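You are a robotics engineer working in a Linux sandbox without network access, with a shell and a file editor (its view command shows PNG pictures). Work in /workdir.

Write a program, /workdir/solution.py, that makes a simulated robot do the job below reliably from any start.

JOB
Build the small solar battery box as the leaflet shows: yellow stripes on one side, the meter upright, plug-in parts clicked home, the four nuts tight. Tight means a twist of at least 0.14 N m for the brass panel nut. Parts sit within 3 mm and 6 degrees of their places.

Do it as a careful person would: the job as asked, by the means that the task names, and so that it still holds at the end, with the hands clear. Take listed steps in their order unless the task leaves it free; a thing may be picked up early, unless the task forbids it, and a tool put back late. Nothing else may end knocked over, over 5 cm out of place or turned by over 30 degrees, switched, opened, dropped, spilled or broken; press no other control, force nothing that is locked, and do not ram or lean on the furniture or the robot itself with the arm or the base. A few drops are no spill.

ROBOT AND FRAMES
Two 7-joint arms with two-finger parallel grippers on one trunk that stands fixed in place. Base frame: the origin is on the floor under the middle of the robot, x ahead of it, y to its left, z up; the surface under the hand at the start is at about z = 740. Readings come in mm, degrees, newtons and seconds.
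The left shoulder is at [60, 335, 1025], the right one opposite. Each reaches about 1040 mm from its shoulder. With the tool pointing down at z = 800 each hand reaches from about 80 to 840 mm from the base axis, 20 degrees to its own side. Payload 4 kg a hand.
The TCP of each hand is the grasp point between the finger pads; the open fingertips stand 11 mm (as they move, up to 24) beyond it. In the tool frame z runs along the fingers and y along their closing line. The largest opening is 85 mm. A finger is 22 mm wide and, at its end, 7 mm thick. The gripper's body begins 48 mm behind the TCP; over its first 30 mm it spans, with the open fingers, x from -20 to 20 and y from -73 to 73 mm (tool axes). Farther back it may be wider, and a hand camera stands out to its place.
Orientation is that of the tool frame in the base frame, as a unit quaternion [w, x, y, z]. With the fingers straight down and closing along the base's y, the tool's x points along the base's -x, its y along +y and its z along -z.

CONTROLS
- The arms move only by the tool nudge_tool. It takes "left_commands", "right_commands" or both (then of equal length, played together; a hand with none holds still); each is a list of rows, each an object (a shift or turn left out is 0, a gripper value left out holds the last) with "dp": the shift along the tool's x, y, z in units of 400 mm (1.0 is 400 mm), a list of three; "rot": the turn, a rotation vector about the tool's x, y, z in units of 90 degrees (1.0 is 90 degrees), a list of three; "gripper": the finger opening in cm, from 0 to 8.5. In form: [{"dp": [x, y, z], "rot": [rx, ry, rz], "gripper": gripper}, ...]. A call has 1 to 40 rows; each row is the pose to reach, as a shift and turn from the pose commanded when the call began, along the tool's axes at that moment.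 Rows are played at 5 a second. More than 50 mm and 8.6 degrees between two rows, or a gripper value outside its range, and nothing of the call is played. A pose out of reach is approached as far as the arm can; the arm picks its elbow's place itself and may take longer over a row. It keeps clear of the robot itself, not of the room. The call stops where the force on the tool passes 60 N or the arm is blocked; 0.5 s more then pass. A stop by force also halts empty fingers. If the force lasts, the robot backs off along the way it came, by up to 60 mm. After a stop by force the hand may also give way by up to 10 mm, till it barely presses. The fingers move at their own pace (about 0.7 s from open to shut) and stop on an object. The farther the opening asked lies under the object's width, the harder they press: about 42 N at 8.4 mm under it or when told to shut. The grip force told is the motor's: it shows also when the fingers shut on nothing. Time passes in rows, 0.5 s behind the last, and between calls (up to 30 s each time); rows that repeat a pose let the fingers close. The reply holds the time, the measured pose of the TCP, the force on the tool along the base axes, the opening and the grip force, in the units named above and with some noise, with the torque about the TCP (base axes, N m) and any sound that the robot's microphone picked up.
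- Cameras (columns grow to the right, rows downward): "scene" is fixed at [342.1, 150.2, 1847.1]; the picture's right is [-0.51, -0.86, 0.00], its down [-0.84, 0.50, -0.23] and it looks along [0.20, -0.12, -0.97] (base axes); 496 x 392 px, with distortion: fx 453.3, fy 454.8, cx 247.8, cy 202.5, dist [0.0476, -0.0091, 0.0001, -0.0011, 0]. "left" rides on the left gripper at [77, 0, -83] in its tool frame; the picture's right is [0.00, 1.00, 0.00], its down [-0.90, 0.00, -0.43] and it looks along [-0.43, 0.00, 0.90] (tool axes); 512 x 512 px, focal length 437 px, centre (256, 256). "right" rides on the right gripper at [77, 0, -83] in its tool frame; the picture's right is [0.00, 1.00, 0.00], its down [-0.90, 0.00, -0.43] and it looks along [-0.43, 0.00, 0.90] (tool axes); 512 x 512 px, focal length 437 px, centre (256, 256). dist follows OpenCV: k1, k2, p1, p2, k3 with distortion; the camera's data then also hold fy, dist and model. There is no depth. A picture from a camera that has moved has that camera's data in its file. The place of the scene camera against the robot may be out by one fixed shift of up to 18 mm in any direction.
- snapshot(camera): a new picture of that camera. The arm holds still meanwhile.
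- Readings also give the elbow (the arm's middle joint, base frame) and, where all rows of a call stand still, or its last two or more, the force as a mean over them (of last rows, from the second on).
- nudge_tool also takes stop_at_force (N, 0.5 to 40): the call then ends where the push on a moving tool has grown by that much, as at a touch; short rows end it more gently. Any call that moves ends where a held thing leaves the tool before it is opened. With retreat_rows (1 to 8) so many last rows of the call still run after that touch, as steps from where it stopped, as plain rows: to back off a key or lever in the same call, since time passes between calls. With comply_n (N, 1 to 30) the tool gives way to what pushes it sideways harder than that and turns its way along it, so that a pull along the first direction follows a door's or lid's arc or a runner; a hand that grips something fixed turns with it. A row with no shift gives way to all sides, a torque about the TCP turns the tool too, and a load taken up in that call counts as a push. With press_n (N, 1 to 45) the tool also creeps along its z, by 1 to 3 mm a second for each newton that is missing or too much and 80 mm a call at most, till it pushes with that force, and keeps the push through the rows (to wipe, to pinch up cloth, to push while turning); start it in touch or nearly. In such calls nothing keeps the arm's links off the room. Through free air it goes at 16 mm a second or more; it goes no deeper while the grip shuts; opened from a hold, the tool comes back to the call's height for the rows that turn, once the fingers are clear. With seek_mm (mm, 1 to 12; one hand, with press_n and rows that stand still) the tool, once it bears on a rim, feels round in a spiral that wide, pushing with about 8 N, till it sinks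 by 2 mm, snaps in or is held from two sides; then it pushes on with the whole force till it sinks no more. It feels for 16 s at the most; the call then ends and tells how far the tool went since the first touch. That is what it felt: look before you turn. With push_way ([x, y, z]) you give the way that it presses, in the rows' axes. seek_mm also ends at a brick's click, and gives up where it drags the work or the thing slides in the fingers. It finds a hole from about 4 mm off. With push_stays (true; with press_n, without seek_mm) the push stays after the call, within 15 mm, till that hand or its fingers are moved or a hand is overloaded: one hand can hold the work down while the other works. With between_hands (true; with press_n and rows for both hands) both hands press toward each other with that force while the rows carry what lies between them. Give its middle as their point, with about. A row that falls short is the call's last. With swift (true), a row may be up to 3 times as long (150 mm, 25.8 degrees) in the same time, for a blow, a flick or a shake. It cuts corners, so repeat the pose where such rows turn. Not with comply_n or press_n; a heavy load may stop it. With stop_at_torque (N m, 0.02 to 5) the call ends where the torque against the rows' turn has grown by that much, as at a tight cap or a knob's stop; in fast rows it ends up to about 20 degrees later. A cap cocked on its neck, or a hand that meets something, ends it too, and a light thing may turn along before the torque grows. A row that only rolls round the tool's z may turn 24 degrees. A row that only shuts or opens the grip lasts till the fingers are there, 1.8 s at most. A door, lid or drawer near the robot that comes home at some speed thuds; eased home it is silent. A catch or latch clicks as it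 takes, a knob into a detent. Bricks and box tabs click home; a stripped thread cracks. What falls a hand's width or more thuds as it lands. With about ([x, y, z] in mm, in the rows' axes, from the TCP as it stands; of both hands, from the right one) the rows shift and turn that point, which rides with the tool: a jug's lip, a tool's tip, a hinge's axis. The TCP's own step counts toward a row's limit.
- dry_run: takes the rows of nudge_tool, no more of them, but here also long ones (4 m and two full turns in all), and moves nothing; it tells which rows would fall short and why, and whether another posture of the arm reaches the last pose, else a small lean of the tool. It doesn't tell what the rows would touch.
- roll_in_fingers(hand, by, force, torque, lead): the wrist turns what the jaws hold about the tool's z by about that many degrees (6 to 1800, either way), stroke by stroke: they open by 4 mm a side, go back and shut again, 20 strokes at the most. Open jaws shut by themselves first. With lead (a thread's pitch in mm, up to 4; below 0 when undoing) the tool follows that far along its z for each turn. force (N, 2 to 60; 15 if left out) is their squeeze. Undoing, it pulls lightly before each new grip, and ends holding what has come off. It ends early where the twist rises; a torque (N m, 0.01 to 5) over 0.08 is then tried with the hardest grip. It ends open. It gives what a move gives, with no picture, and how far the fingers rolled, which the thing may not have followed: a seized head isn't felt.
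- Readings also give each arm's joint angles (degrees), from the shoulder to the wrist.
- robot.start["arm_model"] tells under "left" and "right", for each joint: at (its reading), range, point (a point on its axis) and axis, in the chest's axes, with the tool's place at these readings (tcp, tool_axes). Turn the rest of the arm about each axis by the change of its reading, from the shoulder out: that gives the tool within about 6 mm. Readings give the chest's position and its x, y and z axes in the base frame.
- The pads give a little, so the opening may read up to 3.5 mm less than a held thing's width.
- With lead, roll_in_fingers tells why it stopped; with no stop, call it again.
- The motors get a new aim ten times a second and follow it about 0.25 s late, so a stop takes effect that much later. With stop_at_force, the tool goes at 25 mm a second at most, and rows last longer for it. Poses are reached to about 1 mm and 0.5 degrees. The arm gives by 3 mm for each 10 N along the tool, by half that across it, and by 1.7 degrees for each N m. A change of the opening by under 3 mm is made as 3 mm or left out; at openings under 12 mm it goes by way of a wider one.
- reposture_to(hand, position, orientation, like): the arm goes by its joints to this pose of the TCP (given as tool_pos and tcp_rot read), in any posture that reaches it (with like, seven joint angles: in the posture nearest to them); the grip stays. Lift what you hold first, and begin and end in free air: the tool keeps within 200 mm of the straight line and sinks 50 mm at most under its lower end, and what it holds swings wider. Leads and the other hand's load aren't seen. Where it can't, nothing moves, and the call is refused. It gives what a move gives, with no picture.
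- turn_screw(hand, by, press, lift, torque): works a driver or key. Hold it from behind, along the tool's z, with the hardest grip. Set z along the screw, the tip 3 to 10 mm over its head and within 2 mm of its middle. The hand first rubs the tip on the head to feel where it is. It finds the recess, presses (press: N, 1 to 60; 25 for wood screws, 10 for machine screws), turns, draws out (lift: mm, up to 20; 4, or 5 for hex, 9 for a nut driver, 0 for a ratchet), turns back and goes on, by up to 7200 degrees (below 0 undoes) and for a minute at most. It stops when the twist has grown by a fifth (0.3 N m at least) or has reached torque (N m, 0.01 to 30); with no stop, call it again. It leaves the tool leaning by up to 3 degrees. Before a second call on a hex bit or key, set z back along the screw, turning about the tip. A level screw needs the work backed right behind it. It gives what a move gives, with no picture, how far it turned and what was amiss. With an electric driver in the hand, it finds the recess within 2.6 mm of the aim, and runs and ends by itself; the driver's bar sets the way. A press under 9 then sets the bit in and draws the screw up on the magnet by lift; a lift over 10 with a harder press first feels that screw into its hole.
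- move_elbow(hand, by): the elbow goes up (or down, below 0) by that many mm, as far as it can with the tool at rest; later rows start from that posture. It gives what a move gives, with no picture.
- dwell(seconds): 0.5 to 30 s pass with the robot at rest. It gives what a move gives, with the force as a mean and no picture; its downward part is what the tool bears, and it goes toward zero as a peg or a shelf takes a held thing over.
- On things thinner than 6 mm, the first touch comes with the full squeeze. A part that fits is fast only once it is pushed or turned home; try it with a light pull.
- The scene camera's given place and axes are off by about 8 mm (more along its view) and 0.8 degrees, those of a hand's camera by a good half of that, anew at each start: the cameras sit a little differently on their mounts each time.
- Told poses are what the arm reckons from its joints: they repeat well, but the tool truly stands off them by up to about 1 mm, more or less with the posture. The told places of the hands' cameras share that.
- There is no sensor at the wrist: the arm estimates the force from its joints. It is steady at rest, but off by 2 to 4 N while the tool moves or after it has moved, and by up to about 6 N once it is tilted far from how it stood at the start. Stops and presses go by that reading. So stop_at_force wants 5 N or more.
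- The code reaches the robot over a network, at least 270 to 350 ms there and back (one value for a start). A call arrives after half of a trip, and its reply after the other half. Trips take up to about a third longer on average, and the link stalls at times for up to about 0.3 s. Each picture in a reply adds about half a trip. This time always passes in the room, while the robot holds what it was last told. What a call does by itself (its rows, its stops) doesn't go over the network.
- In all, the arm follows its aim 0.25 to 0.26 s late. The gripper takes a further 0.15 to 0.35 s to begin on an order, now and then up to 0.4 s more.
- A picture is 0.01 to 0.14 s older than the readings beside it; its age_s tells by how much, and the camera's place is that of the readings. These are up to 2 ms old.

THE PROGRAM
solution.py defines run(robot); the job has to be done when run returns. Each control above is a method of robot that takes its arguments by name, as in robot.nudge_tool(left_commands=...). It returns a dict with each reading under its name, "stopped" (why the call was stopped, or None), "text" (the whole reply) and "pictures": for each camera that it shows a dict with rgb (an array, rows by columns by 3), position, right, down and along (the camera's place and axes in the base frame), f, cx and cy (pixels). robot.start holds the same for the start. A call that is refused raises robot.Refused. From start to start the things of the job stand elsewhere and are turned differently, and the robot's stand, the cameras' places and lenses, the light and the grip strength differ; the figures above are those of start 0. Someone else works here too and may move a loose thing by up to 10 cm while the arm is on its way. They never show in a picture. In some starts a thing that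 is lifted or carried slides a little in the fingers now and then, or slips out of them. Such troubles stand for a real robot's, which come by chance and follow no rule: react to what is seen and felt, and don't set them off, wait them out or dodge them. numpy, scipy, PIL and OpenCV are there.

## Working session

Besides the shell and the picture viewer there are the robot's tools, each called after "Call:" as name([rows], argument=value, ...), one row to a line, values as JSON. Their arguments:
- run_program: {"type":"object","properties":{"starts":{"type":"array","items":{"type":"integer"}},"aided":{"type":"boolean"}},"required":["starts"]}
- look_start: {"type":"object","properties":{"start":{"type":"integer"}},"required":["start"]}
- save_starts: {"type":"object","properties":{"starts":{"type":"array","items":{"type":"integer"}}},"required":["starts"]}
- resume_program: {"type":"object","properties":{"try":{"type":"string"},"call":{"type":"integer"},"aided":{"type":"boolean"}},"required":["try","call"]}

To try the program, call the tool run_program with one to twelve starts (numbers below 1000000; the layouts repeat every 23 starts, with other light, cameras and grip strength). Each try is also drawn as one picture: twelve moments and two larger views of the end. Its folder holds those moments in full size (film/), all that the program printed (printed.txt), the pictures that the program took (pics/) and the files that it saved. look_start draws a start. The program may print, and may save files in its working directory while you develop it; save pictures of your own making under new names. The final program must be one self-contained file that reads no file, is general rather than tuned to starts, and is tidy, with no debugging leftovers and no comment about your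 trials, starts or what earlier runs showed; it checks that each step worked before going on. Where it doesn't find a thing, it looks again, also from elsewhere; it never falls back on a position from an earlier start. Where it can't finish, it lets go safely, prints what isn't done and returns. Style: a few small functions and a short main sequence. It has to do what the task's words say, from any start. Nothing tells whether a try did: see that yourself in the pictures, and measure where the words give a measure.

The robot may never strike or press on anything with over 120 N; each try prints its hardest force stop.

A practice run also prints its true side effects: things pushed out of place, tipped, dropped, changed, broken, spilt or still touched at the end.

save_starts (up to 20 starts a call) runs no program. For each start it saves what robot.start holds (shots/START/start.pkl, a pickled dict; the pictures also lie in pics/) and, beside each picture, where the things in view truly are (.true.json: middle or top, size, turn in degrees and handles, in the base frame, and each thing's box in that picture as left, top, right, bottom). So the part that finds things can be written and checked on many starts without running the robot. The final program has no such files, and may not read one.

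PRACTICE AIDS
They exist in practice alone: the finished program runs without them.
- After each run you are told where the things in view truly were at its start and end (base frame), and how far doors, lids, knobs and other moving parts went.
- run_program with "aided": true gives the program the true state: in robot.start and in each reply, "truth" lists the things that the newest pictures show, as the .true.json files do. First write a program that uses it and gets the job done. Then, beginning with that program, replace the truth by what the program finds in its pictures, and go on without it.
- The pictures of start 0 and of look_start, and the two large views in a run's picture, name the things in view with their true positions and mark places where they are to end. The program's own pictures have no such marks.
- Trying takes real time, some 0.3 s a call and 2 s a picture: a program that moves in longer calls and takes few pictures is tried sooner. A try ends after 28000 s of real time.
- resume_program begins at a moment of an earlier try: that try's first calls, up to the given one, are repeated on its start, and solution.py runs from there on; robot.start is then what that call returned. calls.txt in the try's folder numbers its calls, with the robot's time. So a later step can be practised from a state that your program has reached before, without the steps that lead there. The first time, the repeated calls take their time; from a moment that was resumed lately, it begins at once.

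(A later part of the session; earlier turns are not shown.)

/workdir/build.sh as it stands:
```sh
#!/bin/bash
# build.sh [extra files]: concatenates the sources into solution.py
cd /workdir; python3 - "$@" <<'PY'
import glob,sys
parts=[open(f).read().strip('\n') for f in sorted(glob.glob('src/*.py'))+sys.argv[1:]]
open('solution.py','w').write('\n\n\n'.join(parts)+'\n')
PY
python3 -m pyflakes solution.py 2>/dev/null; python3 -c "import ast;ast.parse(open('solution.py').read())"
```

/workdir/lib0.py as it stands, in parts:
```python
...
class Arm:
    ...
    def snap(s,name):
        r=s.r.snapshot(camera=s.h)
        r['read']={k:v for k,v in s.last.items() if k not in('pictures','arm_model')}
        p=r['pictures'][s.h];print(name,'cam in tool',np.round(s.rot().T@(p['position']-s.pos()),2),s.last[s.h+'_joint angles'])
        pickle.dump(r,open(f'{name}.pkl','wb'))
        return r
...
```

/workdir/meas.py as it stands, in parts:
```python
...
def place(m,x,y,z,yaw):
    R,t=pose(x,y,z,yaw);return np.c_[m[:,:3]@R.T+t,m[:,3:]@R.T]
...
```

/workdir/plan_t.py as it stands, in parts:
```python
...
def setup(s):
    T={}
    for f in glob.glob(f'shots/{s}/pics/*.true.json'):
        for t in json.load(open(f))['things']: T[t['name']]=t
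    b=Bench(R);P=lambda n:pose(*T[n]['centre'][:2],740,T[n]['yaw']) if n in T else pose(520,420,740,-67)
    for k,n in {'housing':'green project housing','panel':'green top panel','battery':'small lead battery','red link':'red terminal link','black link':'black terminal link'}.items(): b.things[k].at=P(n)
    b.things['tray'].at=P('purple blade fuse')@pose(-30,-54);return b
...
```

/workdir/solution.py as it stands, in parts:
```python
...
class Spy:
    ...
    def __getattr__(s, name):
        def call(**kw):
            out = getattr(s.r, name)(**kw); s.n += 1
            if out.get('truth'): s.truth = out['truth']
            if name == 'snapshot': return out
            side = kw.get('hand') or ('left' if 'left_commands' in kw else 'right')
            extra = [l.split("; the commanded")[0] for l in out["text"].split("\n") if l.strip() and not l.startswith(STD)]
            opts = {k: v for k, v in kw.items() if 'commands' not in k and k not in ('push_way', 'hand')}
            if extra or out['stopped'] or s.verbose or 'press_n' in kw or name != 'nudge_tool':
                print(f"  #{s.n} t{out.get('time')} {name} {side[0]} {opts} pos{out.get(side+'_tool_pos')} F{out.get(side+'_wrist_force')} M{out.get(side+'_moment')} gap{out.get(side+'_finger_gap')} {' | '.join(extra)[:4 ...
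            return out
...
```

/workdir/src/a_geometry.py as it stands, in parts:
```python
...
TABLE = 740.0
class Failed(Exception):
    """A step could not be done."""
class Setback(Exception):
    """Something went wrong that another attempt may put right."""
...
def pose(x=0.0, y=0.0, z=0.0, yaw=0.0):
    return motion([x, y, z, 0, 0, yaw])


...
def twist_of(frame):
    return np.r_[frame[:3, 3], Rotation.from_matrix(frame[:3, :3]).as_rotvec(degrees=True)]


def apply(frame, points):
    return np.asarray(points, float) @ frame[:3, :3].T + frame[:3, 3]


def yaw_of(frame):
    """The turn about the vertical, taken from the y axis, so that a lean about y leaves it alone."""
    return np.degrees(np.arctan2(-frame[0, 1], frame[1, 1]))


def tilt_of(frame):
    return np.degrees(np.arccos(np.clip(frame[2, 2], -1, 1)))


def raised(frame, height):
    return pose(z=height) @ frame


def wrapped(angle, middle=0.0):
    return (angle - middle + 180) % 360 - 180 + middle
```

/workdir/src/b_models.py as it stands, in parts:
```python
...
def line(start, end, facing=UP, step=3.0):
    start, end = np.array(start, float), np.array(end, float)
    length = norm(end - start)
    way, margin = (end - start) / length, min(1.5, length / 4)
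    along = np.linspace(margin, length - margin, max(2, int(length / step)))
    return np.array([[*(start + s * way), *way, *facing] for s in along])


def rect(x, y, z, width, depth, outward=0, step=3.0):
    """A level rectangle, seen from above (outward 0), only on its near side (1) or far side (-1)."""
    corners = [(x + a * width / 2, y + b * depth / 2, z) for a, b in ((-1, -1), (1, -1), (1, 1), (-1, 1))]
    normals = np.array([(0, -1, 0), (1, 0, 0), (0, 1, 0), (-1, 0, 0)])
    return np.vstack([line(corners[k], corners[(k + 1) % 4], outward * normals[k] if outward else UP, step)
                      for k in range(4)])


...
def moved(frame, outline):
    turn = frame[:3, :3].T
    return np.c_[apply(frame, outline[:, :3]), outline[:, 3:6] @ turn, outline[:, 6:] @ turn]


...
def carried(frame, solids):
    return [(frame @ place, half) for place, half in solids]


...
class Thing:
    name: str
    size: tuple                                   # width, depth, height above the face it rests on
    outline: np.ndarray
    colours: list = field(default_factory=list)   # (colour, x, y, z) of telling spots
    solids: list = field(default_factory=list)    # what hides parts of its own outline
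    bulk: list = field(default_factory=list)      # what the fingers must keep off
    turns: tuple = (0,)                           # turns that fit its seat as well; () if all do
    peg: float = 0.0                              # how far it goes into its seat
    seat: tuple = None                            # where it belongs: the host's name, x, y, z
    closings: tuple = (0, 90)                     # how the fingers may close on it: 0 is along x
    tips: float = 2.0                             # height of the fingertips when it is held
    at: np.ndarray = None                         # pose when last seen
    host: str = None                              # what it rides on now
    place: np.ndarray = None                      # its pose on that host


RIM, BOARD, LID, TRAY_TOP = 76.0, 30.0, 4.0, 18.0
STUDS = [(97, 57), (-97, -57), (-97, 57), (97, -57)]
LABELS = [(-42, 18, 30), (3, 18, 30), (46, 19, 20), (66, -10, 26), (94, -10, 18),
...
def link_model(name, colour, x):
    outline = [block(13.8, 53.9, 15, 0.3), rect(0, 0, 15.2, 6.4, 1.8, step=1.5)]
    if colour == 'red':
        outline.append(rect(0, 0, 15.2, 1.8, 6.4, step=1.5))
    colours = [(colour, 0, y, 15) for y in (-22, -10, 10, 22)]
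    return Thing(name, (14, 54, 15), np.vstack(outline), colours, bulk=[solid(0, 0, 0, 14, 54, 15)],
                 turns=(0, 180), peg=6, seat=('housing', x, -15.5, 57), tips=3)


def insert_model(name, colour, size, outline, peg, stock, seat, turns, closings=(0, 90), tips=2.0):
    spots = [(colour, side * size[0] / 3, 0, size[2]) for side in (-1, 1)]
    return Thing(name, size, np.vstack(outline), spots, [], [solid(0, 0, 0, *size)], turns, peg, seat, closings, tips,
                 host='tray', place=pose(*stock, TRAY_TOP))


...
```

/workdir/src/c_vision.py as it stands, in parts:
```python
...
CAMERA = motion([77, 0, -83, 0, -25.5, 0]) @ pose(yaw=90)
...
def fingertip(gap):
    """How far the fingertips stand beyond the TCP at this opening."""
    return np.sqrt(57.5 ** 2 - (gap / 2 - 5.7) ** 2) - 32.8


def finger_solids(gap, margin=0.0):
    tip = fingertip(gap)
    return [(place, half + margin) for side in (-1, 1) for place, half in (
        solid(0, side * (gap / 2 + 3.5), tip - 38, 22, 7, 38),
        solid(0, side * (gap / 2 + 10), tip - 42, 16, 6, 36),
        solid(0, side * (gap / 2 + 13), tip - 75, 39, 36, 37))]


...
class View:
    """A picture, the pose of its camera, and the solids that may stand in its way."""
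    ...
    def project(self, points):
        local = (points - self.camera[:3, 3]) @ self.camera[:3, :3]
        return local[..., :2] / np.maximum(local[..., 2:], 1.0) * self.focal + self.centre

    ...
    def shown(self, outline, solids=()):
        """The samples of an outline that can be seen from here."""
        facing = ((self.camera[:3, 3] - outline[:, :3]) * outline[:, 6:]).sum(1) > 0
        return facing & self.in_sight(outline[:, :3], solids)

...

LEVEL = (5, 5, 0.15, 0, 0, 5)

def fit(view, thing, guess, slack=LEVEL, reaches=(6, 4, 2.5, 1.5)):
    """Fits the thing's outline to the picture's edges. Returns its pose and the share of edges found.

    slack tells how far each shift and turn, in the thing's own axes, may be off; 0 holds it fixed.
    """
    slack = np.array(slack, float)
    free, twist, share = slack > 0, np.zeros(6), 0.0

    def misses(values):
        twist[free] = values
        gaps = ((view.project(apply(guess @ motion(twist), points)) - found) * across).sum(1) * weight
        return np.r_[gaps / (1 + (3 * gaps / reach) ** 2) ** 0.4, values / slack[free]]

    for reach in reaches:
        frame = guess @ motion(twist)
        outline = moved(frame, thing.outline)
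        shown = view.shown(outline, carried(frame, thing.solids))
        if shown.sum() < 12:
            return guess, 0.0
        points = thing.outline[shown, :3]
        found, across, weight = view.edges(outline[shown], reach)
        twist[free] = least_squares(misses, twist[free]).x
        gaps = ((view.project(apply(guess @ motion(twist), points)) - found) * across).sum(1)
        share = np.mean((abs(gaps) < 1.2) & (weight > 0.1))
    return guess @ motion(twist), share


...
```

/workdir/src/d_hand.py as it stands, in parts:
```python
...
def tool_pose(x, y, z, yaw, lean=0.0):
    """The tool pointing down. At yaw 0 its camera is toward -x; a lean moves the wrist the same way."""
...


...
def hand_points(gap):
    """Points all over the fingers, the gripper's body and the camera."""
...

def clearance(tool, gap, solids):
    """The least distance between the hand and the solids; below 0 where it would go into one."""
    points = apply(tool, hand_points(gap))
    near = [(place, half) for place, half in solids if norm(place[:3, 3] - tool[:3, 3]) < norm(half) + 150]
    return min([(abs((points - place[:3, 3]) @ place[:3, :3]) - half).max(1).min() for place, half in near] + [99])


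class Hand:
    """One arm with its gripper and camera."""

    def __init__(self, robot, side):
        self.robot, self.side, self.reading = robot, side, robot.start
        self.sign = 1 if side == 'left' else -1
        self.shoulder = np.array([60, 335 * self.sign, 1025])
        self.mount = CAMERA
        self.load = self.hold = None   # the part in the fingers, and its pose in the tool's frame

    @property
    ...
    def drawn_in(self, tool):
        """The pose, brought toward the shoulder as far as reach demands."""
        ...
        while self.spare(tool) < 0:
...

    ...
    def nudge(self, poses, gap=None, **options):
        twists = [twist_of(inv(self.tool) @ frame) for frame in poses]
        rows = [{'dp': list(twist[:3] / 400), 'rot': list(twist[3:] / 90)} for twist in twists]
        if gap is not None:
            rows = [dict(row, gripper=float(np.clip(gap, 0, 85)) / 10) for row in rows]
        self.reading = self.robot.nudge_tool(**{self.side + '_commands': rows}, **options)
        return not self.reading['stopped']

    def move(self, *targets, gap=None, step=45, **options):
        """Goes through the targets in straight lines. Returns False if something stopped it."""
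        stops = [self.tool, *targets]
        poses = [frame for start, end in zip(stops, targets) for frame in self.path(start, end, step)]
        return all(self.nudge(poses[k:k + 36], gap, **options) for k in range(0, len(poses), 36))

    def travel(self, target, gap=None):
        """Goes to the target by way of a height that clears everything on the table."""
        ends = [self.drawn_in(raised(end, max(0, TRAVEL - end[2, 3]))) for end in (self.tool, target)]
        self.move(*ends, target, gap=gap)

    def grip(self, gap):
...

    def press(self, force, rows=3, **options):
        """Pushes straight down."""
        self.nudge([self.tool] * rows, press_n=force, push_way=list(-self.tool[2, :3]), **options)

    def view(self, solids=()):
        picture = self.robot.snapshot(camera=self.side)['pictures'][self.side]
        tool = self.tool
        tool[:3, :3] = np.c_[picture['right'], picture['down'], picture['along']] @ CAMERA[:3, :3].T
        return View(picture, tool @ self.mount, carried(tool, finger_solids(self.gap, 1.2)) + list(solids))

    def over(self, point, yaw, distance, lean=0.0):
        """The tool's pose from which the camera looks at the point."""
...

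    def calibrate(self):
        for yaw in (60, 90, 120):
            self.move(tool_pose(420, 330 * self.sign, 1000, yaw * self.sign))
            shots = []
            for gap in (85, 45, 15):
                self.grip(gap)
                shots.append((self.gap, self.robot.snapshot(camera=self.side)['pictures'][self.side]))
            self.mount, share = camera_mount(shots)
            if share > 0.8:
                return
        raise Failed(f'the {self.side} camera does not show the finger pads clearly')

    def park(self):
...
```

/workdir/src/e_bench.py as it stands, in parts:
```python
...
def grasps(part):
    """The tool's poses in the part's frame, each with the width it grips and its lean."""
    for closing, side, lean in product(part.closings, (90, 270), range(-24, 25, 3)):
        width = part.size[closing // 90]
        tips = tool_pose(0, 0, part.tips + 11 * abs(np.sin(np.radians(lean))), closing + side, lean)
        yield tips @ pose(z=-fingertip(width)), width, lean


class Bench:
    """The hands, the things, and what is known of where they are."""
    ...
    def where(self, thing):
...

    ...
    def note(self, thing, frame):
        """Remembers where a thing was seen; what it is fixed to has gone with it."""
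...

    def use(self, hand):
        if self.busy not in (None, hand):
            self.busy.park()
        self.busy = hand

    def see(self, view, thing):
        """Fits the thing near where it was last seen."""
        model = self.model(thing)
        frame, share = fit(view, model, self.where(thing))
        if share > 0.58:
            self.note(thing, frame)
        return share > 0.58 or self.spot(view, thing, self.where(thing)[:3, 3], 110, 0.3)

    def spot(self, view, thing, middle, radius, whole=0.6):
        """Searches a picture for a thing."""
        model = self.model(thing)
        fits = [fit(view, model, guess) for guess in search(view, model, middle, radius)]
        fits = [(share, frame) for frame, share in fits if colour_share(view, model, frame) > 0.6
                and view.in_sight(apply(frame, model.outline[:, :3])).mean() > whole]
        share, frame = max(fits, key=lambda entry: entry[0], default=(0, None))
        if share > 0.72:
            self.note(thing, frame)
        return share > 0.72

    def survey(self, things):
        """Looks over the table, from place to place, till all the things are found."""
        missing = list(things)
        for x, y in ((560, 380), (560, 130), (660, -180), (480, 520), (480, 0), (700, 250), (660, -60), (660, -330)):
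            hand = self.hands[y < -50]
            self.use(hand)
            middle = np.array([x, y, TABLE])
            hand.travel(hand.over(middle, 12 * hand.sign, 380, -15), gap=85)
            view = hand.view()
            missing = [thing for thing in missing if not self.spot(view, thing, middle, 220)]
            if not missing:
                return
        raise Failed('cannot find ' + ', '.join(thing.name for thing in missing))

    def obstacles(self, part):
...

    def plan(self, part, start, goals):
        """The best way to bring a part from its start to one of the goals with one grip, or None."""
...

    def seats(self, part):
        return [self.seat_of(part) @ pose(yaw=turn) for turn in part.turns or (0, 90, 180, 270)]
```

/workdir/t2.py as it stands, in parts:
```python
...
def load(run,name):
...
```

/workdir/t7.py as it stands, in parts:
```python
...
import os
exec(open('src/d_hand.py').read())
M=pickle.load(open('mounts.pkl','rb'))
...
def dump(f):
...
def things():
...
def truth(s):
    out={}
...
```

```bash
cd /workdir && python3 - <<'EOF'
s=open('src/d_hand.py').read()
old=s[s.index('def clearance('):s.index('class Hand:')]
new='''def distance(points, solids):
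    """The least distance between the points and the solids; below 0 where one lies inside."""
    return min([(abs((points - place[:3, 3]) @ place[:3, :3]) - half).max(1).min() for place, half in solids] + [99])


def clearance(tool, gap, solids):
    near = [(place, half) for place, half in solids if norm(place[:3, 3] - tool[:3, 3]) < norm(half) + 150]
    return distance(apply(tool, hand_points(gap)), near)


'''
s=s.replace(old,new)
old=s[s.index('    def view(self'):s.index('    def calibrate(')]
new='''    def view(self):
        picture = self.robot.snapshot(camera=self.side)['pictures'][self.side]
        tool = self.tool
        tool[:3, :3] = np.c_[picture['right'], picture['down'], picture['along']] @ CAMERA[:3, :3].T
        solids = finger_solids(self.gap, 1.2) + (carried(self.hold, self.load.bulk) if self.load else [])
        return View(picture, tool @ self.mount, carried(tool, solids))

    def look(self, point, tool, away=185, floor=TABLE + 110, gap=None):
        """Takes a picture of the point from so far away, with the tool turned as in the given pose."""
        tool = pose(*(point - apply(tool @ CAMERA, [0, 0.05 * away, away]))) @ tool
        self.travel(self.drawn_in(raised(tool, max(0, floor - tool[2, 3]))), gap)
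        return self.view()

'''
s=s.replace(old,new)
s=s.replace('''        self.move(*ends, target, gap=gap)
''','''        self.move(*(ends if norm(target[:2, 3] - self.tool[:2, 3]) > 40 else []), target, gap=gap)
''')
s=s.replace('''        self.reading = self.robot.nudge_tool(**{self.side + '_commands': rows}, **options)
        return not self.reading['stopped']
''','''        self.reading = self.robot.nudge_tool(**{self.side + '_commands': rows}, **options)
        self.sounds += [line for line in self.reading['text'].splitlines() if line.startswith('heard')]
        if self.load and self.gap < self.width - 4:
            part, self.load = self.load, None
            raise Setback(f'the {part.name} slipped out of the fingers')
        return not self.reading['stopped']
''')
s=s.replace('''        self.load = self.hold = None   # the part in the fingers, and its pose in the tool's frame
''','''        self.load = self.hold = self.width = None   # the part in the fingers, its pose there, its width
        self.sounds = []
''')
open('src/d_hand.py','w').write(s)

s=open('src/e_bench.py').read()
old=s[s.index('    def use(self'):s.index('    def spot(')]
new='''    def use(self, hand):
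        if self.busy not in (None, hand):
            self.busy.park()
        self.busy = hand
        return hand

    def see(self, view, thing):
        """Fits the thing near where it was last seen. Returns whether it is there."""
        model, guess = self.model(thing), self.where(thing)
        frame, share = fit(view, model, guess)
        if share > 0.65:
            self.note(thing, pose(*frame[:2, 3], guess[2, 3], yaw_of(frame)) if thing.host else frame)
        return share > 0.65

'''
s=s.replace(old,new)
s=s.replace('''            hand = self.hands[y < -50]
            self.use(hand)
            middle = np.array([x, y, TABLE])
            hand.travel(hand.over(middle, 12 * hand.sign, 380, -15), gap=85)
            view = hand.view()
''','''            hand, middle = self.use(self.hands[y < -50]), np.array([x, y, TABLE])
            tool = tool_pose(0, 0, 0, 12 * hand.sign, -15)
            view = hand.look(middle + apply(tool @ CAMERA, [0, 57, 0]) - apply(tool @ CAMERA, [0, 0, 0]), tool, 380, gap=85)
''')
open('src/e_bench.py','w').write(s)
EOF
cat src/e_bench.py | sed -n 40,85p; grep -n "heard" runs/016_start1/printed.txt | head -3; sed -n 1,60p runs/016_start1/calls.txt | cut -c1-150 | head -40
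```

```text
            self.note(self.things[thing.host], frame @ inv(thing.place))
        else:
            thing.at = frame

    def use(self, hand):
        if self.busy not in (None, hand):
            self.busy.park()
        self.busy = hand
        return hand

    def see(self, view, thing):
        """Fits the thing near where it was last seen. Returns whether it is there."""
        model, guess = self.model(thing), self.where(thing)
        frame, share = fit(view, model, guess)
        if share > 0.65:
            self.note(thing, pose(*frame[:2, 3], guess[2, 3], yaw_of(frame)) if thing.host else frame)
        return share > 0.65

    def spot(self, view, thing, middle, radius, whole=0.6):
        """Searches a picture for a thing."""
        model = self.model(thing)
        fits = [fit(view, model, guess) for guess in search(view, model, middle, radius)]
        fits = [(share, frame) for frame, share in fits if colour_share(view, model, frame) > 0.6
                and view.in_sight(apply(frame, model.outline[:, :3])).mean() > whole]
        share, frame = max(fits, key=lambda entry: entry[0], default=(0, None))
        if share > 0.72:
            self.note(thing, frame)
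        return share > 0.72

    def survey(self, things):
        """Looks over the table, from place to place, till all the things are found."""
        missing = list(things)
        for x, y in ((560, 380), (560, 130), (660, -180), (480, 520), (480, 0), (700, 250), (660, -60), (660, -330)):
            hand, middle = self.use(self.hands[y < -50]), np.array([x, y, TABLE])
            tool = tool_pose(0, 0, 0, 12 * hand.sign, -15)
            view = hand.look(middle + apply(tool @ CAMERA, [0, 57, 0]) - apply(tool @ CAMERA, [0, 0, 0]), tool, 380, gap=85)
            missing = [thing for thing in missing if not self.spot(view, thing, middle, 220)]
            if not missing:
                return
        raise Failed('cannot find ' + ', '.join(thing.name for thing in missing))

    def obstacles(self, part):
        return [box for thing in self.things.values() if thing is not part for box in carried(self.where(thing), thing.bulk)]

    def plan(self, part, start, goals):
        """The best way to bring a part from its start to one of the goals with one grip, or None."""
21:  #56 t137.9 nudge_tool l {'press_n': 25} pos[647.7, 16.5, 824.8] F[-8.7, 6.4, 26.0] M[-0.26, 0.5, 0.14] gap14.1 heard: snap
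32:  #75 t167.2 nudge_tool l {'press_n': 25} pos[632.7, 86.6, 825.0] F[-6.9, 3.6, 24.3] M[0.15, 0.43, 0.05] gap14.1 heard: snap
46:  #103 t217.2 nudge_tool r {'press_n': 35} pos[629.2, -43.6, 806.4] F[-10.5, -7.7, 34.8] M[-0.51, 0.79, -0.04] gap23.9 heard: snap
1 2.3 s nudge_tool
2 3.5 s nudge_tool
3 3.9 s snapshot
4 5.9 s nudge_tool
5 6.3 s snapshot
6 8.1 s nudge_tool
7 8.5 s snapshot
8 13.9 s nudge_tool
9 15.2 s nudge_tool
10 15.5 s snapshot
11 17.6 s nudge_tool
12 17.9 s snapshot
13 20.0 s nudge_tool
14 20.4 s snapshot
15 25.8 s nudge_tool
16 29.5 s nudge_tool
17 29.9 s snapshot
18 49.3 s nudge_tool
19 49.7 s snapshot
20 66.3 s nudge_tool
21 70.4 s nudge_tool
22 70.7 s snapshot
23 80.4 s nudge_tool
24 84.2 s nudge_tool
25 84.6 s snapshot
26 85.9 s nudge_tool
27 87.0 s nudge_tool
28 88.8 s nudge_tool
29 91.2 s nudge_tool
30 92.7 s nudge_tool
31 94.2 s nudge_tool
32 97.3 s nudge_tool
33 97.7 s snapshot
34 99.6 s nudge_tool
35 100.9 s nudge_tool
36 102.5 s nudge_tool
37 105.0 s nudge_tool
38 107.9 s nudge_tool
39 109.2 s nudge_tool
40 110.6 s nudge_tool
```

```bash
cd /workdir && python3 - <<'EOF'
s=open('src/c_vision.py').read()
s=s.replace("LEVEL = (5, 5, 0.15, 0, 0, 5)","LEVEL = (5, 5, 0, 0, 0, 5)")
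s=s.replace("""    slack = np.array(slack, float)
""","""    slack = np.array(slack, float) * [1, 1, 1, 1, 1, bool(thing.turns)]
""")
open('src/c_vision.py','w').write(s)
s=open('src/e_bench.py').read()
old=s[s.index('    def see(self'):s.index('    def spot(')]
new='''    def see(self, view, thing):
        """Fits the thing near where it was last seen. Returns whether it is there."""
        frame, share = fit(view, self.model(thing), self.where(thing))
        if share > 0.65:
            self.note(thing, frame)
        return share > 0.65

'''
s=s.replace(old,new)
old=s[s.index('        for x, y in ((560, 380)'):s.index('            if not missing')]
new='''        for x, y in ((600, 380), (600, 130), (700, -180), (520, 520), (520, 0), (740, 250), (700, -60), (700, -330)):
            hand, middle = self.use(self.hands[y < -50]), np.array([x, y, TABLE])
            view = hand.look(middle + [15, 0, 0], tool_pose(0, 0, 0, 12 * hand.sign, -15), 380, gap=85)
            missing = [thing for thing in missing if not self.spot(view, thing, middle, 220)]
'''
s=s.replace(old,new)
s=s.replace('''    def seats(self, part):''','''    def seats(self, part):''')
open('src/e_bench.py','w').write(s)
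EOF
cat > src/f_steps.py <<'EOF'
# ---------------------------------------------------------------- the steps

def find(bench, view, thing):
    """Brings the thing's pose up to date: from this picture, else by looking over the table."""
    if thing.host == 'tray' and not bench.see(view, bench.things['tray']):
        pass
    if thing.host == 'tray':
        frame, share = fit(view, thing, bench.where(thing), (2, 2, 0, 0, 0, 2))
        if share > 0.6:
            thing.place = inv(bench.where(bench.things['tray'])) @ frame
            return
        raise Failed(f'the {thing.name} is not on the tray')
    if not bench.see(view, thing) and not bench.spot(view, thing, bench.where(thing)[:3, 3], 120, 0.3):
        bench.survey([thing])


def behold(bench, hand, thing, point, tool, **options):
    """Looks at a thing before the hand goes to it. Returns the picture; sets back if the thing has been moved."""
    before = bench.where(thing)
    view = bench.use(hand).look(point, tool, **options)
    find(bench, view, thing)
    step = twist_of(inv(before) @ bench.where(thing))
    if norm(step[:3]) > 12 or norm(step[3:]) > 8:
        raise Setback(f'the {thing.name} is not where it was')
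    return view


def take(bench, part, way):
    """Grips the part and lifts it."""
    hand, start = way.hand, bench.where(part)
    behold(bench, hand, part, apply(start, [0, 0, part.size[2]]), start @ way.grasp, gap=way.width + 12)
    start = bench.where(part)
    target = start @ way.grasp
    hand.move(raised(target, part.size[2] + 15), raised(target, part.size[2] - part.tips + 6))
    reached = hand.move(target, stop_at_force=10) or hand.tool[2, 3] < target[2, 3] + 2
    if reached:
        hand.grip(0)
    if abs(hand.gap - way.width) > 3:
        hand.let_go(way.width + 12)
        raise Setback(f'the fingers missed the {part.name}')
    offset = apply(inv(hand.tool), target[:3, 3]) * [1, 0, 1]
    hand.load, hand.hold, hand.width = part, pose(*offset) @ inv(way.grasp), way.width
    part.host, part.at = None, start
    hand.view()
    hand.move(raised(hand.tool, part.peg + 4), step=8)


def lower(hand, seat, depth):
    """Lowers the held part till it bears on something. Returns how high above its seat it is then."""
    target = seat @ inv(hand.hold)
    hand.move(hand.drawn_in(raised(target, max(depth + 12, hand.tool[2, 3] - target[2, 3] - 30))), raised(target, depth + 7))
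    hand.move(raised(target, -2), step=4, stop_at_force=7)
    return hand.height_over(seat)


def put(bench, part, way):
    """Carries the held part to its seat and pushes it home."""
    hand, host = way.hand, bench.things[part.seat[0]]
    place = inv(bench.where(host)) @ way.goal
    floor = TABLE + 135 + way.grasp[2, 3]
    view = hand.look(way.goal[:3, 3], way.goal @ way.grasp, floor=floor)
    if part.name != 'panel':
        find(bench, view, host)
    seat = bench.where(host) @ place
    hand.sounds.clear()
    lower(hand, seat, part.peg)
    hand.press(10)
    if hand.height_over(seat) > part.peg - 2:
        hand.press(12, seek_mm=4)
    for force in part.pushes:
        if 'heard: snap' not in hand.sounds:
            hand.press(force, rows=6)
    part.host, part.place = host.name, place
    log('PUT', part.name, hand.sounds, twist_of(inv(seat) @ hand.tool @ hand.hold))


def tighten(bench, nut, hand):
    hand.load = None
    for _ in range(3):
        hand.reading = hand.robot.roll_in_fingers(hand=hand.side, by=1800, force=15, torque=0.2, lead=1.25)
        log('ROLL', twist_of(inv(bench.where(nut)) @ hand.tool @ hand.hold))
        if 'rolled: 1800' not in hand.reading['text']:
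            break


def turn_round(bench, part):
    """Stands the part on the tray in such a way that another grip can bring it to its seat."""
    tray = bench.things['tray']
    for x, y, yaw in product((60, 0), (85, 27), (0, 90, 180, 270)):
        place = pose(x, y, TRAY_TOP + part.peg, yaw)
        rest = bench.where(tray) @ place
        way = bench.plan(part, bench.where(part), [rest])
        if way and bench.plan(part, rest, bench.seats(part)):
            take(bench, part, way)
            way.hand.move(way.hand.drawn_in(raised(way.hand.tool, 45)))
            lower(way.hand, rest, 0)
            part.host, part.place = 'tray', place
            return way.hand.let_go(way.width + 5)
    raise Failed(f'the {part.name} is out of reach')


def draw_near(bench):
    """Slides the housing toward the robot, clear of other things, till a hand reaches all its studs."""
    housing = bench.things['housing']
    others = [box for thing in bench.things.values() if not thing.host and thing is not housing
              for box in carried(thing.at, thing.bulk)]
    foot = rect(0, 0, 2, *housing.size[:2], step=10)[:, :3]

    def cost(shift):
        end = housing.at @ pose(*shift)
        spare = min(max(hand.spare(end @ tool_pose(*stud, RIM + 45, 0)) for hand in bench.hands) for stud in STUDS)
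        rooms = [distance(apply(housing.at @ pose(*(share * np.array(shift))), foot), others) for share in (0.25, 0.5, 0.75, 1)]
        return norm(shift) + 20 * max(0, 4 - spare) + 20 * max(0, 3 - min(rooms)) + 3 * max(0, 22 - rooms[-1])

    shift = min(product(range(-60, 61, 6), range(-114, 1, 6)), key=cost)
    log('PULL', shift, cost(shift))
    if norm(shift) < 5:
        return
    grasp = tool_pose(0, -68.5, RIM - 16 + fingertip(3), 180)
    hand = max(bench.hands, key=lambda hand: hand.spare(housing.at @ grasp))
    behold(bench, hand, housing, apply(housing.at, [0, -10, BOARD]), housing.at @ grasp, away=230, gap=20)
    hand.move(raised(housing.at @ grasp, 45), raised(housing.at @ grasp, 22))
    if hand.move(housing.at @ grasp, stop_at_force=10):
        hand.grip(0)
        hand.move(housing.at @ pose(*shift) @ grasp, step=8)
        housing.at = housing.at @ pose(*shift)
    hand.let_go(20)
    behold(bench, hand, housing, apply(housing.at, [0, -10, BOARD]), housing.at @ grasp, away=230)


def install(bench, part):
    way = bench.plan(part, bench.where(part), bench.seats(part))
    if way is None:
        turn_round(bench, part)
        way = bench.plan(part, bench.where(part), bench.seats(part))
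    take(bench, part, way)
    put(bench, part, way)
    if part.name.startswith('nut'):
        tighten(bench, part, way.hand)
    way.hand.let_go(way.width + 5)
    view = way.hand.look(apply(bench.where(part), [0, 0, part.size[2]]), way.hand.tool, gap=60)
    bench.see(view, bench.things[part.host])
    fit(view, part, bench.where(part), (2, 2, 3, 0, 0, 3))


def attempt(step, *arguments):
    for _ in range(6):
        try:
            return step(*arguments)
        except Setback as setback:
            print(f'{setback}; trying again')
    raise Failed('too many setbacks')


def run(robot):
    bench = Bench(robot)
    try:
        for hand in reversed(bench.hands):
            bench.use(hand).calibrate()
        bench.survey([thing for thing in bench.things.values() if not thing.host])
        for part in bench.parts:
            if part.name == 'relay':
                attempt(draw_near, bench)
            attempt(install, bench, part)
        print('The battery box is built.')
    except Failed as failure:
        print(f'Stopped: {failure}.')
    bench.busy.park()
EOF
python3 - <<'EOF'
s=open('/workdir/src/d_hand.py').read()
s=s.replace('''    def view(self):''','''    def let_go(self, gap):
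        """Opens the fingers and draws them up, clear of what they held."""
        self.load = None
        self.grip(max(gap, self.gap))
        self.move(raised(self.tool, 20), step=10)

    def height_over(self, seat):
        return (self.tool @ self.hold)[2, 3] - seat[2, 3]

    def view(self):''')
open('/workdir/src/d_hand.py','w').write(s)
s=open('/workdir/src/b_models.py').read()
s=s.replace('''    at: np.ndarray = None ''','''    pushes: tuple = ()                            # the forces to try till it clicks home
    at: np.ndarray = None ''')
s=s.replace("57), tips=3)","57), tips=3, pushes=CLICK)")
s=s.replace("""                 host='tray', place""","""                 () if name.startswith('nut') else CLICK, host='tray', place""")
s=s.replace("STUDS = [","CLICK = (25, 38)\nSTUDS = [")
open('/workdir/src/b_models.py','w').write(s)
EOF
cat > dbg.py <<'EOF'
# ================= DEV ONLY
import pickle, time, os, traceback
np.set_printoptions(precision=2, suppress=True, linewidth=200)
STD = ('time', 'left', 'right', 'chest', 'truth')
LOG = open('log.txt', 'w'); _print = print
def log(*a): _print(*a, file=LOG, flush=True)
def print(*a): _print(f'[{SPY.n} {SPY.t:.0f}s]', *a); log('PRINT', *a)
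class Spy:
    def __init__(s, robot):
        s.r = robot; s.start = robot.start; s.Refused = robot.Refused; s.n = 0; s.t = 0; s.truth = robot.start.get('truth')
    def __getattr__(s, name):
        def call(**kw):
            out = getattr(s.r, name)(**kw); s.n += 1; s.t = out.get('time') or s.t
            if name == 'snapshot': s.truth = out.get('truth'); return out
            side = kw.get('hand') or ('left' if 'left_commands' in kw else 'right')
            extra = [l.split("; the commanded")[0] for l in out["text"].split("\n") if l.strip() and not l.startswith(STD)]
            opts = {k: v for k, v in kw.items() if 'commands' not in k and k not in ('push_way', 'hand')}
            rows = kw.get(side + '_commands', [])
            log(f"  #{s.n} t{out.get('time')} {name[:5]} {side[0]} n{len(rows)} {opts or ''} {out.get(side+'_tool_pos')} F{out.get(side+'_wrist_force')} M{out.get(side+'_moment')} gap{out.get(side+'_finger_gap')} {' | '.join(extra)[:400]}")
            return out
        return call
def tw(f): return np.r_[f[:3, 3], yaw_of(f), tilt_of(f)].round(2)
def keep(name, *things): pickle.dump(things, open(f'{name}.pkl', 'wb'))
CUR = dict(view=None, n=0, part='')
def flush_view():
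    v = CUR['view']
    if v is None: return
    im = cv2.resize(np.clip(v.image, 0, 255).astype(np.uint8), None, fx=1.5, fy=1.5, interpolation=cv2.INTER_CUBIC)
    for th, fr in v.items.values():
        o = moved(fr, th.outline); o = o[v.shown(o, carried(fr, th.solids))]
        for u in (v.project(o[:, :3]) + .5) * 1.5 - .5: cv2.circle(im, tuple(np.round(u).astype(int)), 1, (255, 0, 255), -1)
    cv2.imwrite(f'{v.name}.jpg', im[..., ::-1])
    keep(v.name, v.raw, v.camera, v.solids, v.tool, v.gap, [(th.name, fr) for th, fr in v.items.values()], v.hold, v.truth, v.focal, v.mount, v.state)
    CUR['view'] = None
_vinit = View.__init__
def _vi(s, picture, *a, **k): _vinit(s, picture, *a, **k); s.raw = picture['rgb']
View.__init__ = _vi
_view = Hand.view
def _v(h):
    flush_view(); v = _view(h); CUR['n'] += 1
    v.name = f"{CUR['n']:03d}_{CUR['part']}".replace(' ', '_'); v.items = {}; v.tool = h.tool; v.gap = h.gap; v.truth = SPY.truth; v.mount = h.mount
    v.hold = (h.load.name, h.hold) if h.load else None; CUR['view'] = v
    v.state = {n: (t.at, t.host, t.place) for n, t in CUR['bench'].things.items()}
    log('VIEW', v.name, h.side, 'call', SPY.n, tw(h.tool))
    if h.load and v.truth:
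        c = apply(h.tool @ h.hold, [0, 0, h.load.size[2] / 2]); ts = v.truth['things'] if isinstance(v.truth, dict) else v.truth
        t = min(ts, key=lambda t: norm(np.array(t.get('centre', t.get('top', [0, 0, 0]))) - c), default=None)
        if t and 'centre' in t: log('   truth held', t['name'], (np.array(t['centre']) - c) @ h.tool[:3, :3], round(wrapped(t['yaw'] - yaw_of(h.tool @ h.hold)), 1), t['tilt'])
    return v
Hand.view = _v
_fit = fit
def fit(view, thing, guess, *a, **k):
    fr, sh = _fit(view, thing, guess, *a, **k)
    if hasattr(view, 'items'):
        log(f'   fit {thing.name} {twist_of(inv(guess) @ fr)} share {sh:.2f} at {tw(fr)}')
        if sh >= view.__dict__.setdefault('best', {}).get(thing.name, 0): view.items[thing.name] = thing, fr; view.best[thing.name] = sh
    return fr, sh
_cm = camera_mount
def camera_mount(shots):
    M, sh = _cm(shots); log('MOUNT', [g for g, _ in shots], M[:3, 3] - [77, 0, -83.2], twist_of(inv(CAMERA) @ M)[3:], round(sh, 2)); return M, sh
_binit = Bench.__init__
def _bi(s, robot): _binit(s, robot); CUR['bench'] = s
Bench.__init__ = _bi
_take = take
def take(bench, part, way, *a, **k):
    CUR['part'] = part.name; log('TAKE', part.name, way.hand.side, 'yaw', round(way.hand.yaw(bench.where(part) @ way.grasp)), '->', round(way.hand.yaw(way.goal @ way.grasp)), 'lean', round(180 - tilt_of(way.grasp)), 'w', way.width)
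    return _take(bench, part, way, *a, **k)
_run = run
def run(robot):
    global SPY
    SPY = Spy(robot); t = time.time()
    try: _run(SPY)
    except Exception: print(traceback.format_exc())
    flush_view(); print('real s', round(time.time() - t))
EOF
./build.sh dbg.py; python3 - <<'EOF'
import glob,time,sys
sys.argv=['x']
exec(open('/workdir/plan_t.py').read().split("if __name__")[0])
exec(open('/workdir/src/f_steps.py').read())
class Stop(Exception): pass
def log(*a): print(*a,end=' ');raise Stop
for s in range(23):
    b=setup(s)
    for p in b.parts[:3]: p.host='housing';p.place=pose(*p.seat[1:])
    t=time.time()
    try: draw_near(b)
    except Stop: print(s,round(time.time()-t,1))
EOF
```

```text
PULL (-24, -48) 53.665631459994955 0 0.3
PULL (-6, -30) 30.59411708155671 1 0.3
PULL (-18, -54) 56.92099788303083 2 0.3
PULL (-24, -48) 53.665631459994955 3 0.3
PULL (-24, -48) 53.665631459994955 4 0.2
PULL (-12, 0) 20.03724093620471 5 0.2
PULL (-18, -54) 56.92099788303083 6 0.2
PULL (0, -66) 66.0 7 0.2
PULL (-18, -54) 56.92099788303083 8 0.2
PULL (-12, -18) 21.633307652783937 9 0.2
PULL (0, -72) 72.0 10 0.2
PULL (-24, -66) 70.22819946431775 11 0.2
PULL (-6, 0) 26.169696613129673 12 0.2
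PULL (6, -54) 54.3323108288245 13 0.3
PULL (-12, -54) 58.99687103563593 14 0.3
PULL (-12, -18) 21.633307652783937 15 0.3
PULL (-12, -18) 21.633307652783937 16 0.2
PULL (0, -54) 57.325847021151276 17 0.2
PULL (0, -84) 84.0 18 0.2
PULL (-12, -78) 81.01638244258884 19 0.3
PULL (-12, -18) 21.633307652783937 20 0.3
PULL (-6, -6) 16.349431138139195 21 0.3
PULL (-6, -72) 77.89803492179556 22 0.3
```

```bash
cd /workdir && cat > plan_t.py <<'EOF'
import glob,json,time,sys
for f in sorted(glob.glob('/workdir/src/[a-f]_*.py')): exec(open(f).read())
class R: start={}
def setup(s):
    T={}
    for f in glob.glob(f'shots/{s}/pics/*.true.json'):
        for t in json.load(open(f))['things']: T[t['name']]=t
    b=Bench(R);P=lambda n:pose(*T[n]['centre'][:2],740,T[n]['yaw']) if n in T else pose(520,420,740,-67)
    for k,n in {'housing':'green project housing','panel':'green top panel','battery':'small lead battery','red link':'red terminal link','black link':'black terminal link'}.items(): b.things[k].at=P(n)
    b.things['tray'].at=P('purple blade fuse')@pose(-30,-54);return b
class Stop(Exception): pass
def log(*a): raise Stop(a[1])
if __name__=='__main__':
  for s in range(23):
    b=setup(s);out=[];t=time.time()
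    for p in b.parts:
        if p.name=='relay':
            try: draw_near(b)
            except Stop as e: sh=e.args[0];out.append(str(sh));b.things['housing'].at=b.things['housing'].at@pose(*sh)
        w=b.plan(p,b.where(p),b.seats(p))
        if w is None:
            for x, y, yaw in product((60, 0), (85, 27), (0, 90, 180, 270)):
                rest=b.where(b.things['tray'])@pose(x,y,TRAY_TOP+p.peg,yaw)
                if b.plan(p,b.where(p),[rest]) and b.plan(p,rest,b.seats(p)): p.place=pose(x,y,TRAY_TOP+p.peg,yaw);w=b.plan(p,rest,b.seats(p));out.append(f'via{x},{y},{yaw}');break
        if w is None: out.append(p.name[:3]+':-----');p.host=p.seat[0];p.place=pose(*p.seat[1:]);continue
        b.busy=w.hand;room=clearance(w.goal@w.grasp,w.width+4,b.obstacles(p));r0=clearance(b.where(p)@w.grasp,w.width+10,b.obstacles(p))
        out.append(f"{p.name[:3]}:{w.hand.side[0]}"+(f"/{180-tilt_of(w.grasp):.0f}" if tilt_of(w.grasp)<179 else '')+(f"!{room:.1f},{r0:.1f}" if min(room,r0)<1.4 else ''))
        p.host=p.seat[0];p.place=inv(b.where(b.things[p.host]))@w.goal
    print(s,' '.join(out),round(time.time()-t))
EOF
python3 plan_t.py
```

```text
0 bat:l!1.0,37.2 bla:l red:l (-24, -48) via60,85,0 rel:r!0.3,4.8 con:r ora:r pur:r pan:l nut:r/3 nut:r nut:l nut:r usb:r/6 roc:r/9 met:r/12 whi:r bla:r yel:r blu:r gre:r!1.0,2.3 1
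1 bat:l!1.0,32.9 bla:l red:l (-6, -30) rel:r!0.3,8.8 con:r ora:r pur:r pan:l nut:r nut:r nut:l/3 nut:r usb:r roc:r/3 met:r/6 whi:r bla:r yel:r blu:r gre:r!1.0,2.3 1
2 bat:l!1.0,32.1 bla:l red:l (-18, -54) via60,85,0 rel:r!0.3,4.8 con:r ora:r pur:r pan:l nut:r/3 nut:r nut:l nut:r usb:r/6 roc:r/9 met:r/12 whi:r bla:r yel:r blu:r gre:r!1.0,2.3 1
3 bat:l!1.0,34.3 bla:l red:l (-24, -48) rel:r/15 con:r ora:r pur:r pan:l nut:r/3 nut:r nut:l nut:r usb:r/6 roc:r/9 met:r/12 whi:r bla:r yel:r blu:r gre:r!1.0,2.3 1
4 bat:l!1.0,28.7 bla:l red:l (-24, -48) via60,85,0 rel:r!0.3,4.8 con:r ora:r pur:r pan:l nut:r/3 nut:r nut:l nut:r usb:r/6 roc:r/9 met:r/12 whi:r bla:r yel:r blu:r gre:r!1.0,2.3 1
5 bat:l!1.0,36.9 bla:l red:l (-12, 0) via60,85,0 rel:l/15 con:l ora:l pur:l pan:l nut:l nut:l nut:l nut:r usb:r/18 roc:r/24 met:l/3 whi:r/3 bla:r/9!1.0,2.7 yel:r/15 blu:l gre:l/12!1.0,2.3 1
6 bat:l!1.0,31.6 bla:l red:l (-18, -54) via60,85,0 rel:r!0.3,4.8 con:r ora:r pur:r pan:l nut:r/3 nut:r nut:l nut:r usb:r/6 roc:r/6 met:r/12 whi:r bla:r yel:r blu:r gre:r!1.0,2.3 1
7 bat:l!1.0,32.3 bla:l red:l (0, -66) via60,85,0 rel:r!0.3,4.8 con:r ora:r pur:r pan:l nut:r nut:r nut:l nut:r usb:r/6 roc:r/6 met:r/9 whi:r bla:r yel:r blu:r gre:r!1.0,2.3 1
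8 bat:l!1.0,34.8 bla:l red:l (-18, -54) via60,85,0 rel:r!0.3,4.8 con:r ora:r pur:r pan:l nut:r/3 nut:r nut:l nut:r usb:r/6 roc:r/9 met:r/12 whi:r bla:r yel:r blu:r gre:r!1.0,2.3 1
9 bat:l!1.0,28.7 bla:l red:l (-12, -18) via60,85,0 rel:r/12!-0.3,4.8 con:l/3 ora:l pur:r/6!1.0,6.0 pan:l nut:l/6 nut:l nut:l nut:r usb:r/18 roc:r/21 met:l/12 whi:r/3 bla:r/6!1.0,2.7 yel:r/12 blu:r/6 gre:r/18 1
10 bat:l!1.0,30.6 bla:l red:l (0, -72) via60,85,0 rel:r!0.3,4.8 con:r ora:r pur:r pan:l nut:r/3 nut:r nut:l/6 nut:r usb:r/6 roc:r/6 met:r/9 whi:r bla:r yel:r blu:r gre:r!1.0,2.3 1
11 bat:l!1.0,49.1 bla:l red:l (-24, -66) via60,85,0 rel:r!0.3,4.8 con:r/6 ora:r pur:r pan:l nut:r/9 nut:l/3 nut:l nut:r usb:r/12 roc:r/15 met:r/18 whi:r bla:r yel:r/6 blu:r gre:r/3!1.0,2.3 1
12 bat:l!1.0,34.7 bla:l red:l (-6, 0) via60,85,0 rel:l/15 con:l ora:l pur:l pan:l nut:l nut:l nut:l nut:r usb:l/12 roc:l/24 met:l whi:r/3 bla:r/9!1.0,2.7 yel:r/15 blu:l gre:l/12!1.0,2.3 1
13 bat:l!1.0,28.7 bla:l red:l (6, -54) via60,85,0 rel:r!0.3,4.8 con:r ora:r pur:r pan:l nut:r/3 nut:r nut:l nut:r usb:r/3 roc:r/6 met:r/9 whi:r bla:r yel:r blu:r gre:r!1.0,2.3 1
14 bat:l!1.0,28.7 bla:l red:l (-12, -54) via60,85,0 rel:r!0.3,4.8 con:r ora:r pur:r pan:l nut:r/3 nut:r nut:l nut:r usb:r/3 roc:r/6 met:r/9 whi:r bla:r yel:r blu:r gre:r!1.0,2.3 1
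15 bat:l!1.0,34.7 bla:l red:l (-12, -18) via60,85,0 rel:l/21 con:l/3 ora:l pur:r/6!1.0,6.0 pan:l nut:l/6 nut:l nut:l nut:r usb:r/18 roc:r/21 met:l/12 whi:r/3 bla:r/6!1.0,2.7 yel:r/12 blu:r/6 gre:r/18 1
16 bat:l!1.0,34.7 bla:l red:l (-12, -18) via60,85,0 rel:r/12!-0.3,4.8 con:l/9 ora:l pur:r/6!1.0,6.0 pan:l nut:l/3 nut:l nut:l nut:r usb:r/18 roc:r/21 met:l/18 whi:r/3 bla:r/6!1.0,2.7 yel:r/12 blu:r/6 gre:r/18 1
17 bat:l!1.0,31.3 bla:l red:l (0, -54) via60,85,0 rel:r!0.3,4.8 con:r ora:r pur:r pan:l nut:r/3 nut:r nut:l nut:r usb:r/3 roc:r/6 met:r/9 whi:r bla:r yel:r blu:r gre:r!1.0,2.3 1
18 bat:l!1.0,28.7 bla:l red:l (0, -84) via60,85,0 rel:r!0.3,4.8 con:r/3 ora:r pur:r pan:l nut:r/6 nut:r/3 nut:l nut:r usb:r/9 roc:r/9 met:r/12 whi:r bla:r yel:r blu:r gre:r!1.0,2.3 1
19 bat:l!1.0,28.7 bla:l red:l (-12, -78) via60,85,0 rel:r!0.3,4.8 con:r/3!1.1,13.0 ora:r pur:r pan:l nut:r/6 nut:r/6 nut:l nut:r usb:r/12 roc:r/12 met:r/15 whi:r/3 bla:r/3 yel:r/3 blu:r gre:r!1.0,2.3 1
20 bat:l!1.0,31.6 bla:l red:l (-12, -18) via60,85,0 rel:r/12!-0.3,4.8 con:l/6 ora:l pur:r/6!1.0,6.0 pan:l nut:l/6 nut:l nut:l nut:r usb:r/18 roc:r/21 met:l/15 whi:r/3 bla:r/6!1.0,2.7 yel:r/12 blu:r/6 gre:r/18 1
21 bat:l!1.0,40.8 bla:l red:l (-6, -6) via60,85,0 rel:l/15 con:l ora:l pur:l/9 pan:l nut:l nut:l nut:l nut:r usb:r/18 roc:r/21 met:l/6 whi:r/3 bla:r/6!1.0,2.7 yel:r/15 blu:l gre:l/18 1
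22 bat:l!1.0,38.0 bla:l red:l (-6, -72) via60,85,0 rel:r!0.3,4.8 con:r ora:r pur:r pan:l nut:r/3 nut:r nut:l/6 nut:r usb:r/9 roc:r/9 met:r/12 whi:r bla:r yel:r blu:r gre:r!1.0,2.3 1
```

```bash
cd /workdir && python3 - <<'EOF'
s=open('src/f_steps.py').read()
old=s[s.index("    def cost(shift):"):s.index("    log('PULL'")]
new='''    def cost(shift):
        stops = [housing.at @ pose(*(share * np.array(shift))) for share in (0.25, 0.5, 0.75, 1)]
        rooms = [distance(apply(stop, foot), others) for stop in stops]
        return norm(shift) / 2 + max(0, stops[-1][0, 3] - 560) + 20 * max(0, 3 - min(rooms)) + 3 * max(0, 22 - rooms[-1])

    shift = min(product(range(-60, 61, 6), range(-90, 1, 6)), key=cost)
'''
s=s.replace(old,new)
open('src/f_steps.py','w').write(s)
s=open('src/e_bench.py').read()
s=s.replace("range(-24, 25, 3)):","range(-24, 25, 3) if part.pushes else [0]):")
open('src/e_bench.py','w').write(s)
EOF
python3 plan_t.py | sed 's/bat:l![0-9.,]* bla:l red:l//;s/!1.0,2.3//'
```

```text
0  (-24, -90) via60,85,0 rel:r!0.3,4.8 con:r ora:r pur:r pan:l nut:r nut:r nut:l nut:r usb:r/3 roc:r/3 met:r/6 whi:r bla:r yel:r blu:r gre:r 1
1  (-12, -90) rel:r!0.3,8.8 con:r ora:r pur:r pan:l nut:r nut:r nut:----- nut:r usb:r roc:r met:r/3 whi:r bla:r yel:r blu:r gre:r 1
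2  (-18, -90) via60,85,0 rel:r!0.3,4.8 con:r ora:r pur:r pan:l nut:r nut:r nut:l nut:r usb:r/6 roc:r/9 met:r/6 whi:r bla:r yel:r blu:r gre:r 1
3  (-24, -90) rel:r/15 con:r ora:r pur:r pan:l nut:r nut:r nut:l nut:r usb:r roc:r met:r/6 whi:r bla:r yel:r blu:r gre:r 1
4  (-24, -90) via60,85,0 rel:r!0.3,4.8 con:r ora:r pur:r pan:l nut:r nut:r nut:l nut:r usb:r/6 roc:r/6 met:r/6 whi:r bla:r yel:r blu:r gre:r 1
5  (-12, -66) via60,85,0 rel:r!0.3,4.8 con:l ora:l pur:l pan:l nut:l nut:l nut:l nut:r usb:r/9 roc:r/12 met:l/3 whi:r bla:r yel:r/3 blu:r gre:r 1
6  (-18, -90) via60,85,0 rel:r!0.3,4.8 con:r ora:r pur:r pan:l nut:r nut:r nut:l nut:r usb:r/6 roc:r/6 met:r/9 whi:r bla:r yel:r blu:r gre:r 1
7  (-12, -90) via60,85,0 rel:r!0.3,4.8 con:r ora:r pur:r pan:l nut:r nut:r nut:l nut:r usb:r/6 roc:r/6 met:r/6 whi:r bla:r yel:r blu:r gre:r 1
8  (-18, -90) via60,85,0 rel:r!0.3,4.8 con:r ora:r pur:r pan:l nut:r nut:r nut:l nut:r usb:r/6 roc:r/9 met:r/6 whi:r bla:r yel:r blu:r gre:r 1
9  (-12, -90) via60,85,0 rel:r!0.3,4.8 con:r ora:r pur:r pan:l nut:----- nut:l nut:l nut:r usb:r/6 roc:r/9 met:r/15 whi:r bla:r yel:r blu:r gre:r 1
10  (-18, -90) via60,85,0 rel:r!0.3,4.8 con:r ora:r pur:r pan:l nut:r nut:r nut:----- nut:r usb:r/6 roc:r/6 met:r/9 whi:r bla:r yel:r blu:r gre:r 1
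11  (-24, -90) via60,85,0 rel:r!0.3,4.8 con:r/3!1.1,13.0 ora:r pur:r pan:l nut:----- nut:----- nut:l nut:r usb:r/12 roc:r/12 met:r/15 whi:r bla:r yel:r blu:r gre:r 1
12  (-12, -66) via60,85,0 rel:r!0.3,4.8 con:l ora:l pur:l pan:l nut:l nut:l nut:l nut:r usb:r/9 roc:r/12 met:l whi:r bla:r yel:r/3 blu:r gre:r 1
13  (0, -90) via60,85,0 rel:r!0.3,4.8 con:r ora:r pur:r pan:l nut:r nut:r nut:l nut:r usb:r/3 roc:r/3 met:r/3 whi:r bla:r yel:r blu:r gre:r 1
14  (-12, -90) via60,85,0 rel:r!0.3,4.8 con:r ora:r pur:r pan:l nut:r nut:r nut:l nut:r usb:r/3 roc:r/3 met:r/6 whi:r bla:r yel:r blu:r gre:r 1
15  (-18, -90) via60,85,0 rel:r!0.3,4.8 con:r ora:r pur:r pan:l nut:----- nut:l nut:l nut:r usb:r/6 roc:r/9 met:r/15 whi:r bla:r yel:r blu:r gre:r 1
16  (-36, -90) via60,85,0 rel:r!0.3,4.8 con:r/3!1.1,13.0 ora:r pur:r pan:l nut:----- nut:l nut:l nut:r usb:r/9 roc:r/12 met:r/18 whi:r bla:r yel:r/3 blu:r gre:r 1
17  (-18, -90) via60,85,0 rel:r!0.3,4.8 con:r ora:r pur:r pan:l nut:r nut:r nut:l nut:r usb:r/3 roc:r/3 met:r/6 whi:r bla:r yel:r blu:r gre:r 1
18  (0, -90) via60,85,0 rel:r!0.3,4.8 con:r ora:r pur:r pan:l nut:----- nut:r nut:l nut:r usb:r/9 roc:r/9 met:r/12 whi:r bla:r yel:r blu:r gre:r 1
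19  (-6, -90) via60,85,0 rel:r!0.3,4.8 con:r/3!1.1,13.0 ora:r pur:r pan:l nut:----- nut:----- nut:l nut:r usb:r/12 roc:r/12 met:r/12 whi:r/3 bla:r/3 yel:r/3 blu:r gre:r 1
20  (-18, -90) via60,85,0 rel:r!0.3,4.8 con:r ora:r pur:r pan:l nut:----- nut:l nut:l nut:r usb:r/9 roc:r/9 met:r/15 whi:r bla:r yel:r blu:r gre:r 1
21  (-12, -66) via60,85,0 rel:r!0.3,4.8 con:l ora:l pur:r pan:l nut:l nut:l nut:l nut:r usb:r/12 roc:r/12 met:l/6 whi:r bla:r yel:r/3 blu:r gre:r 1
22  (-30, -90) via60,85,0 rel:r!0.3,4.8 con:r ora:r pur:r pan:l nut:r nut:r nut:----- nut:r usb:r/9 roc:r/9 met:r/12 whi:r bla:r yel:r blu:r gre:r 1
```

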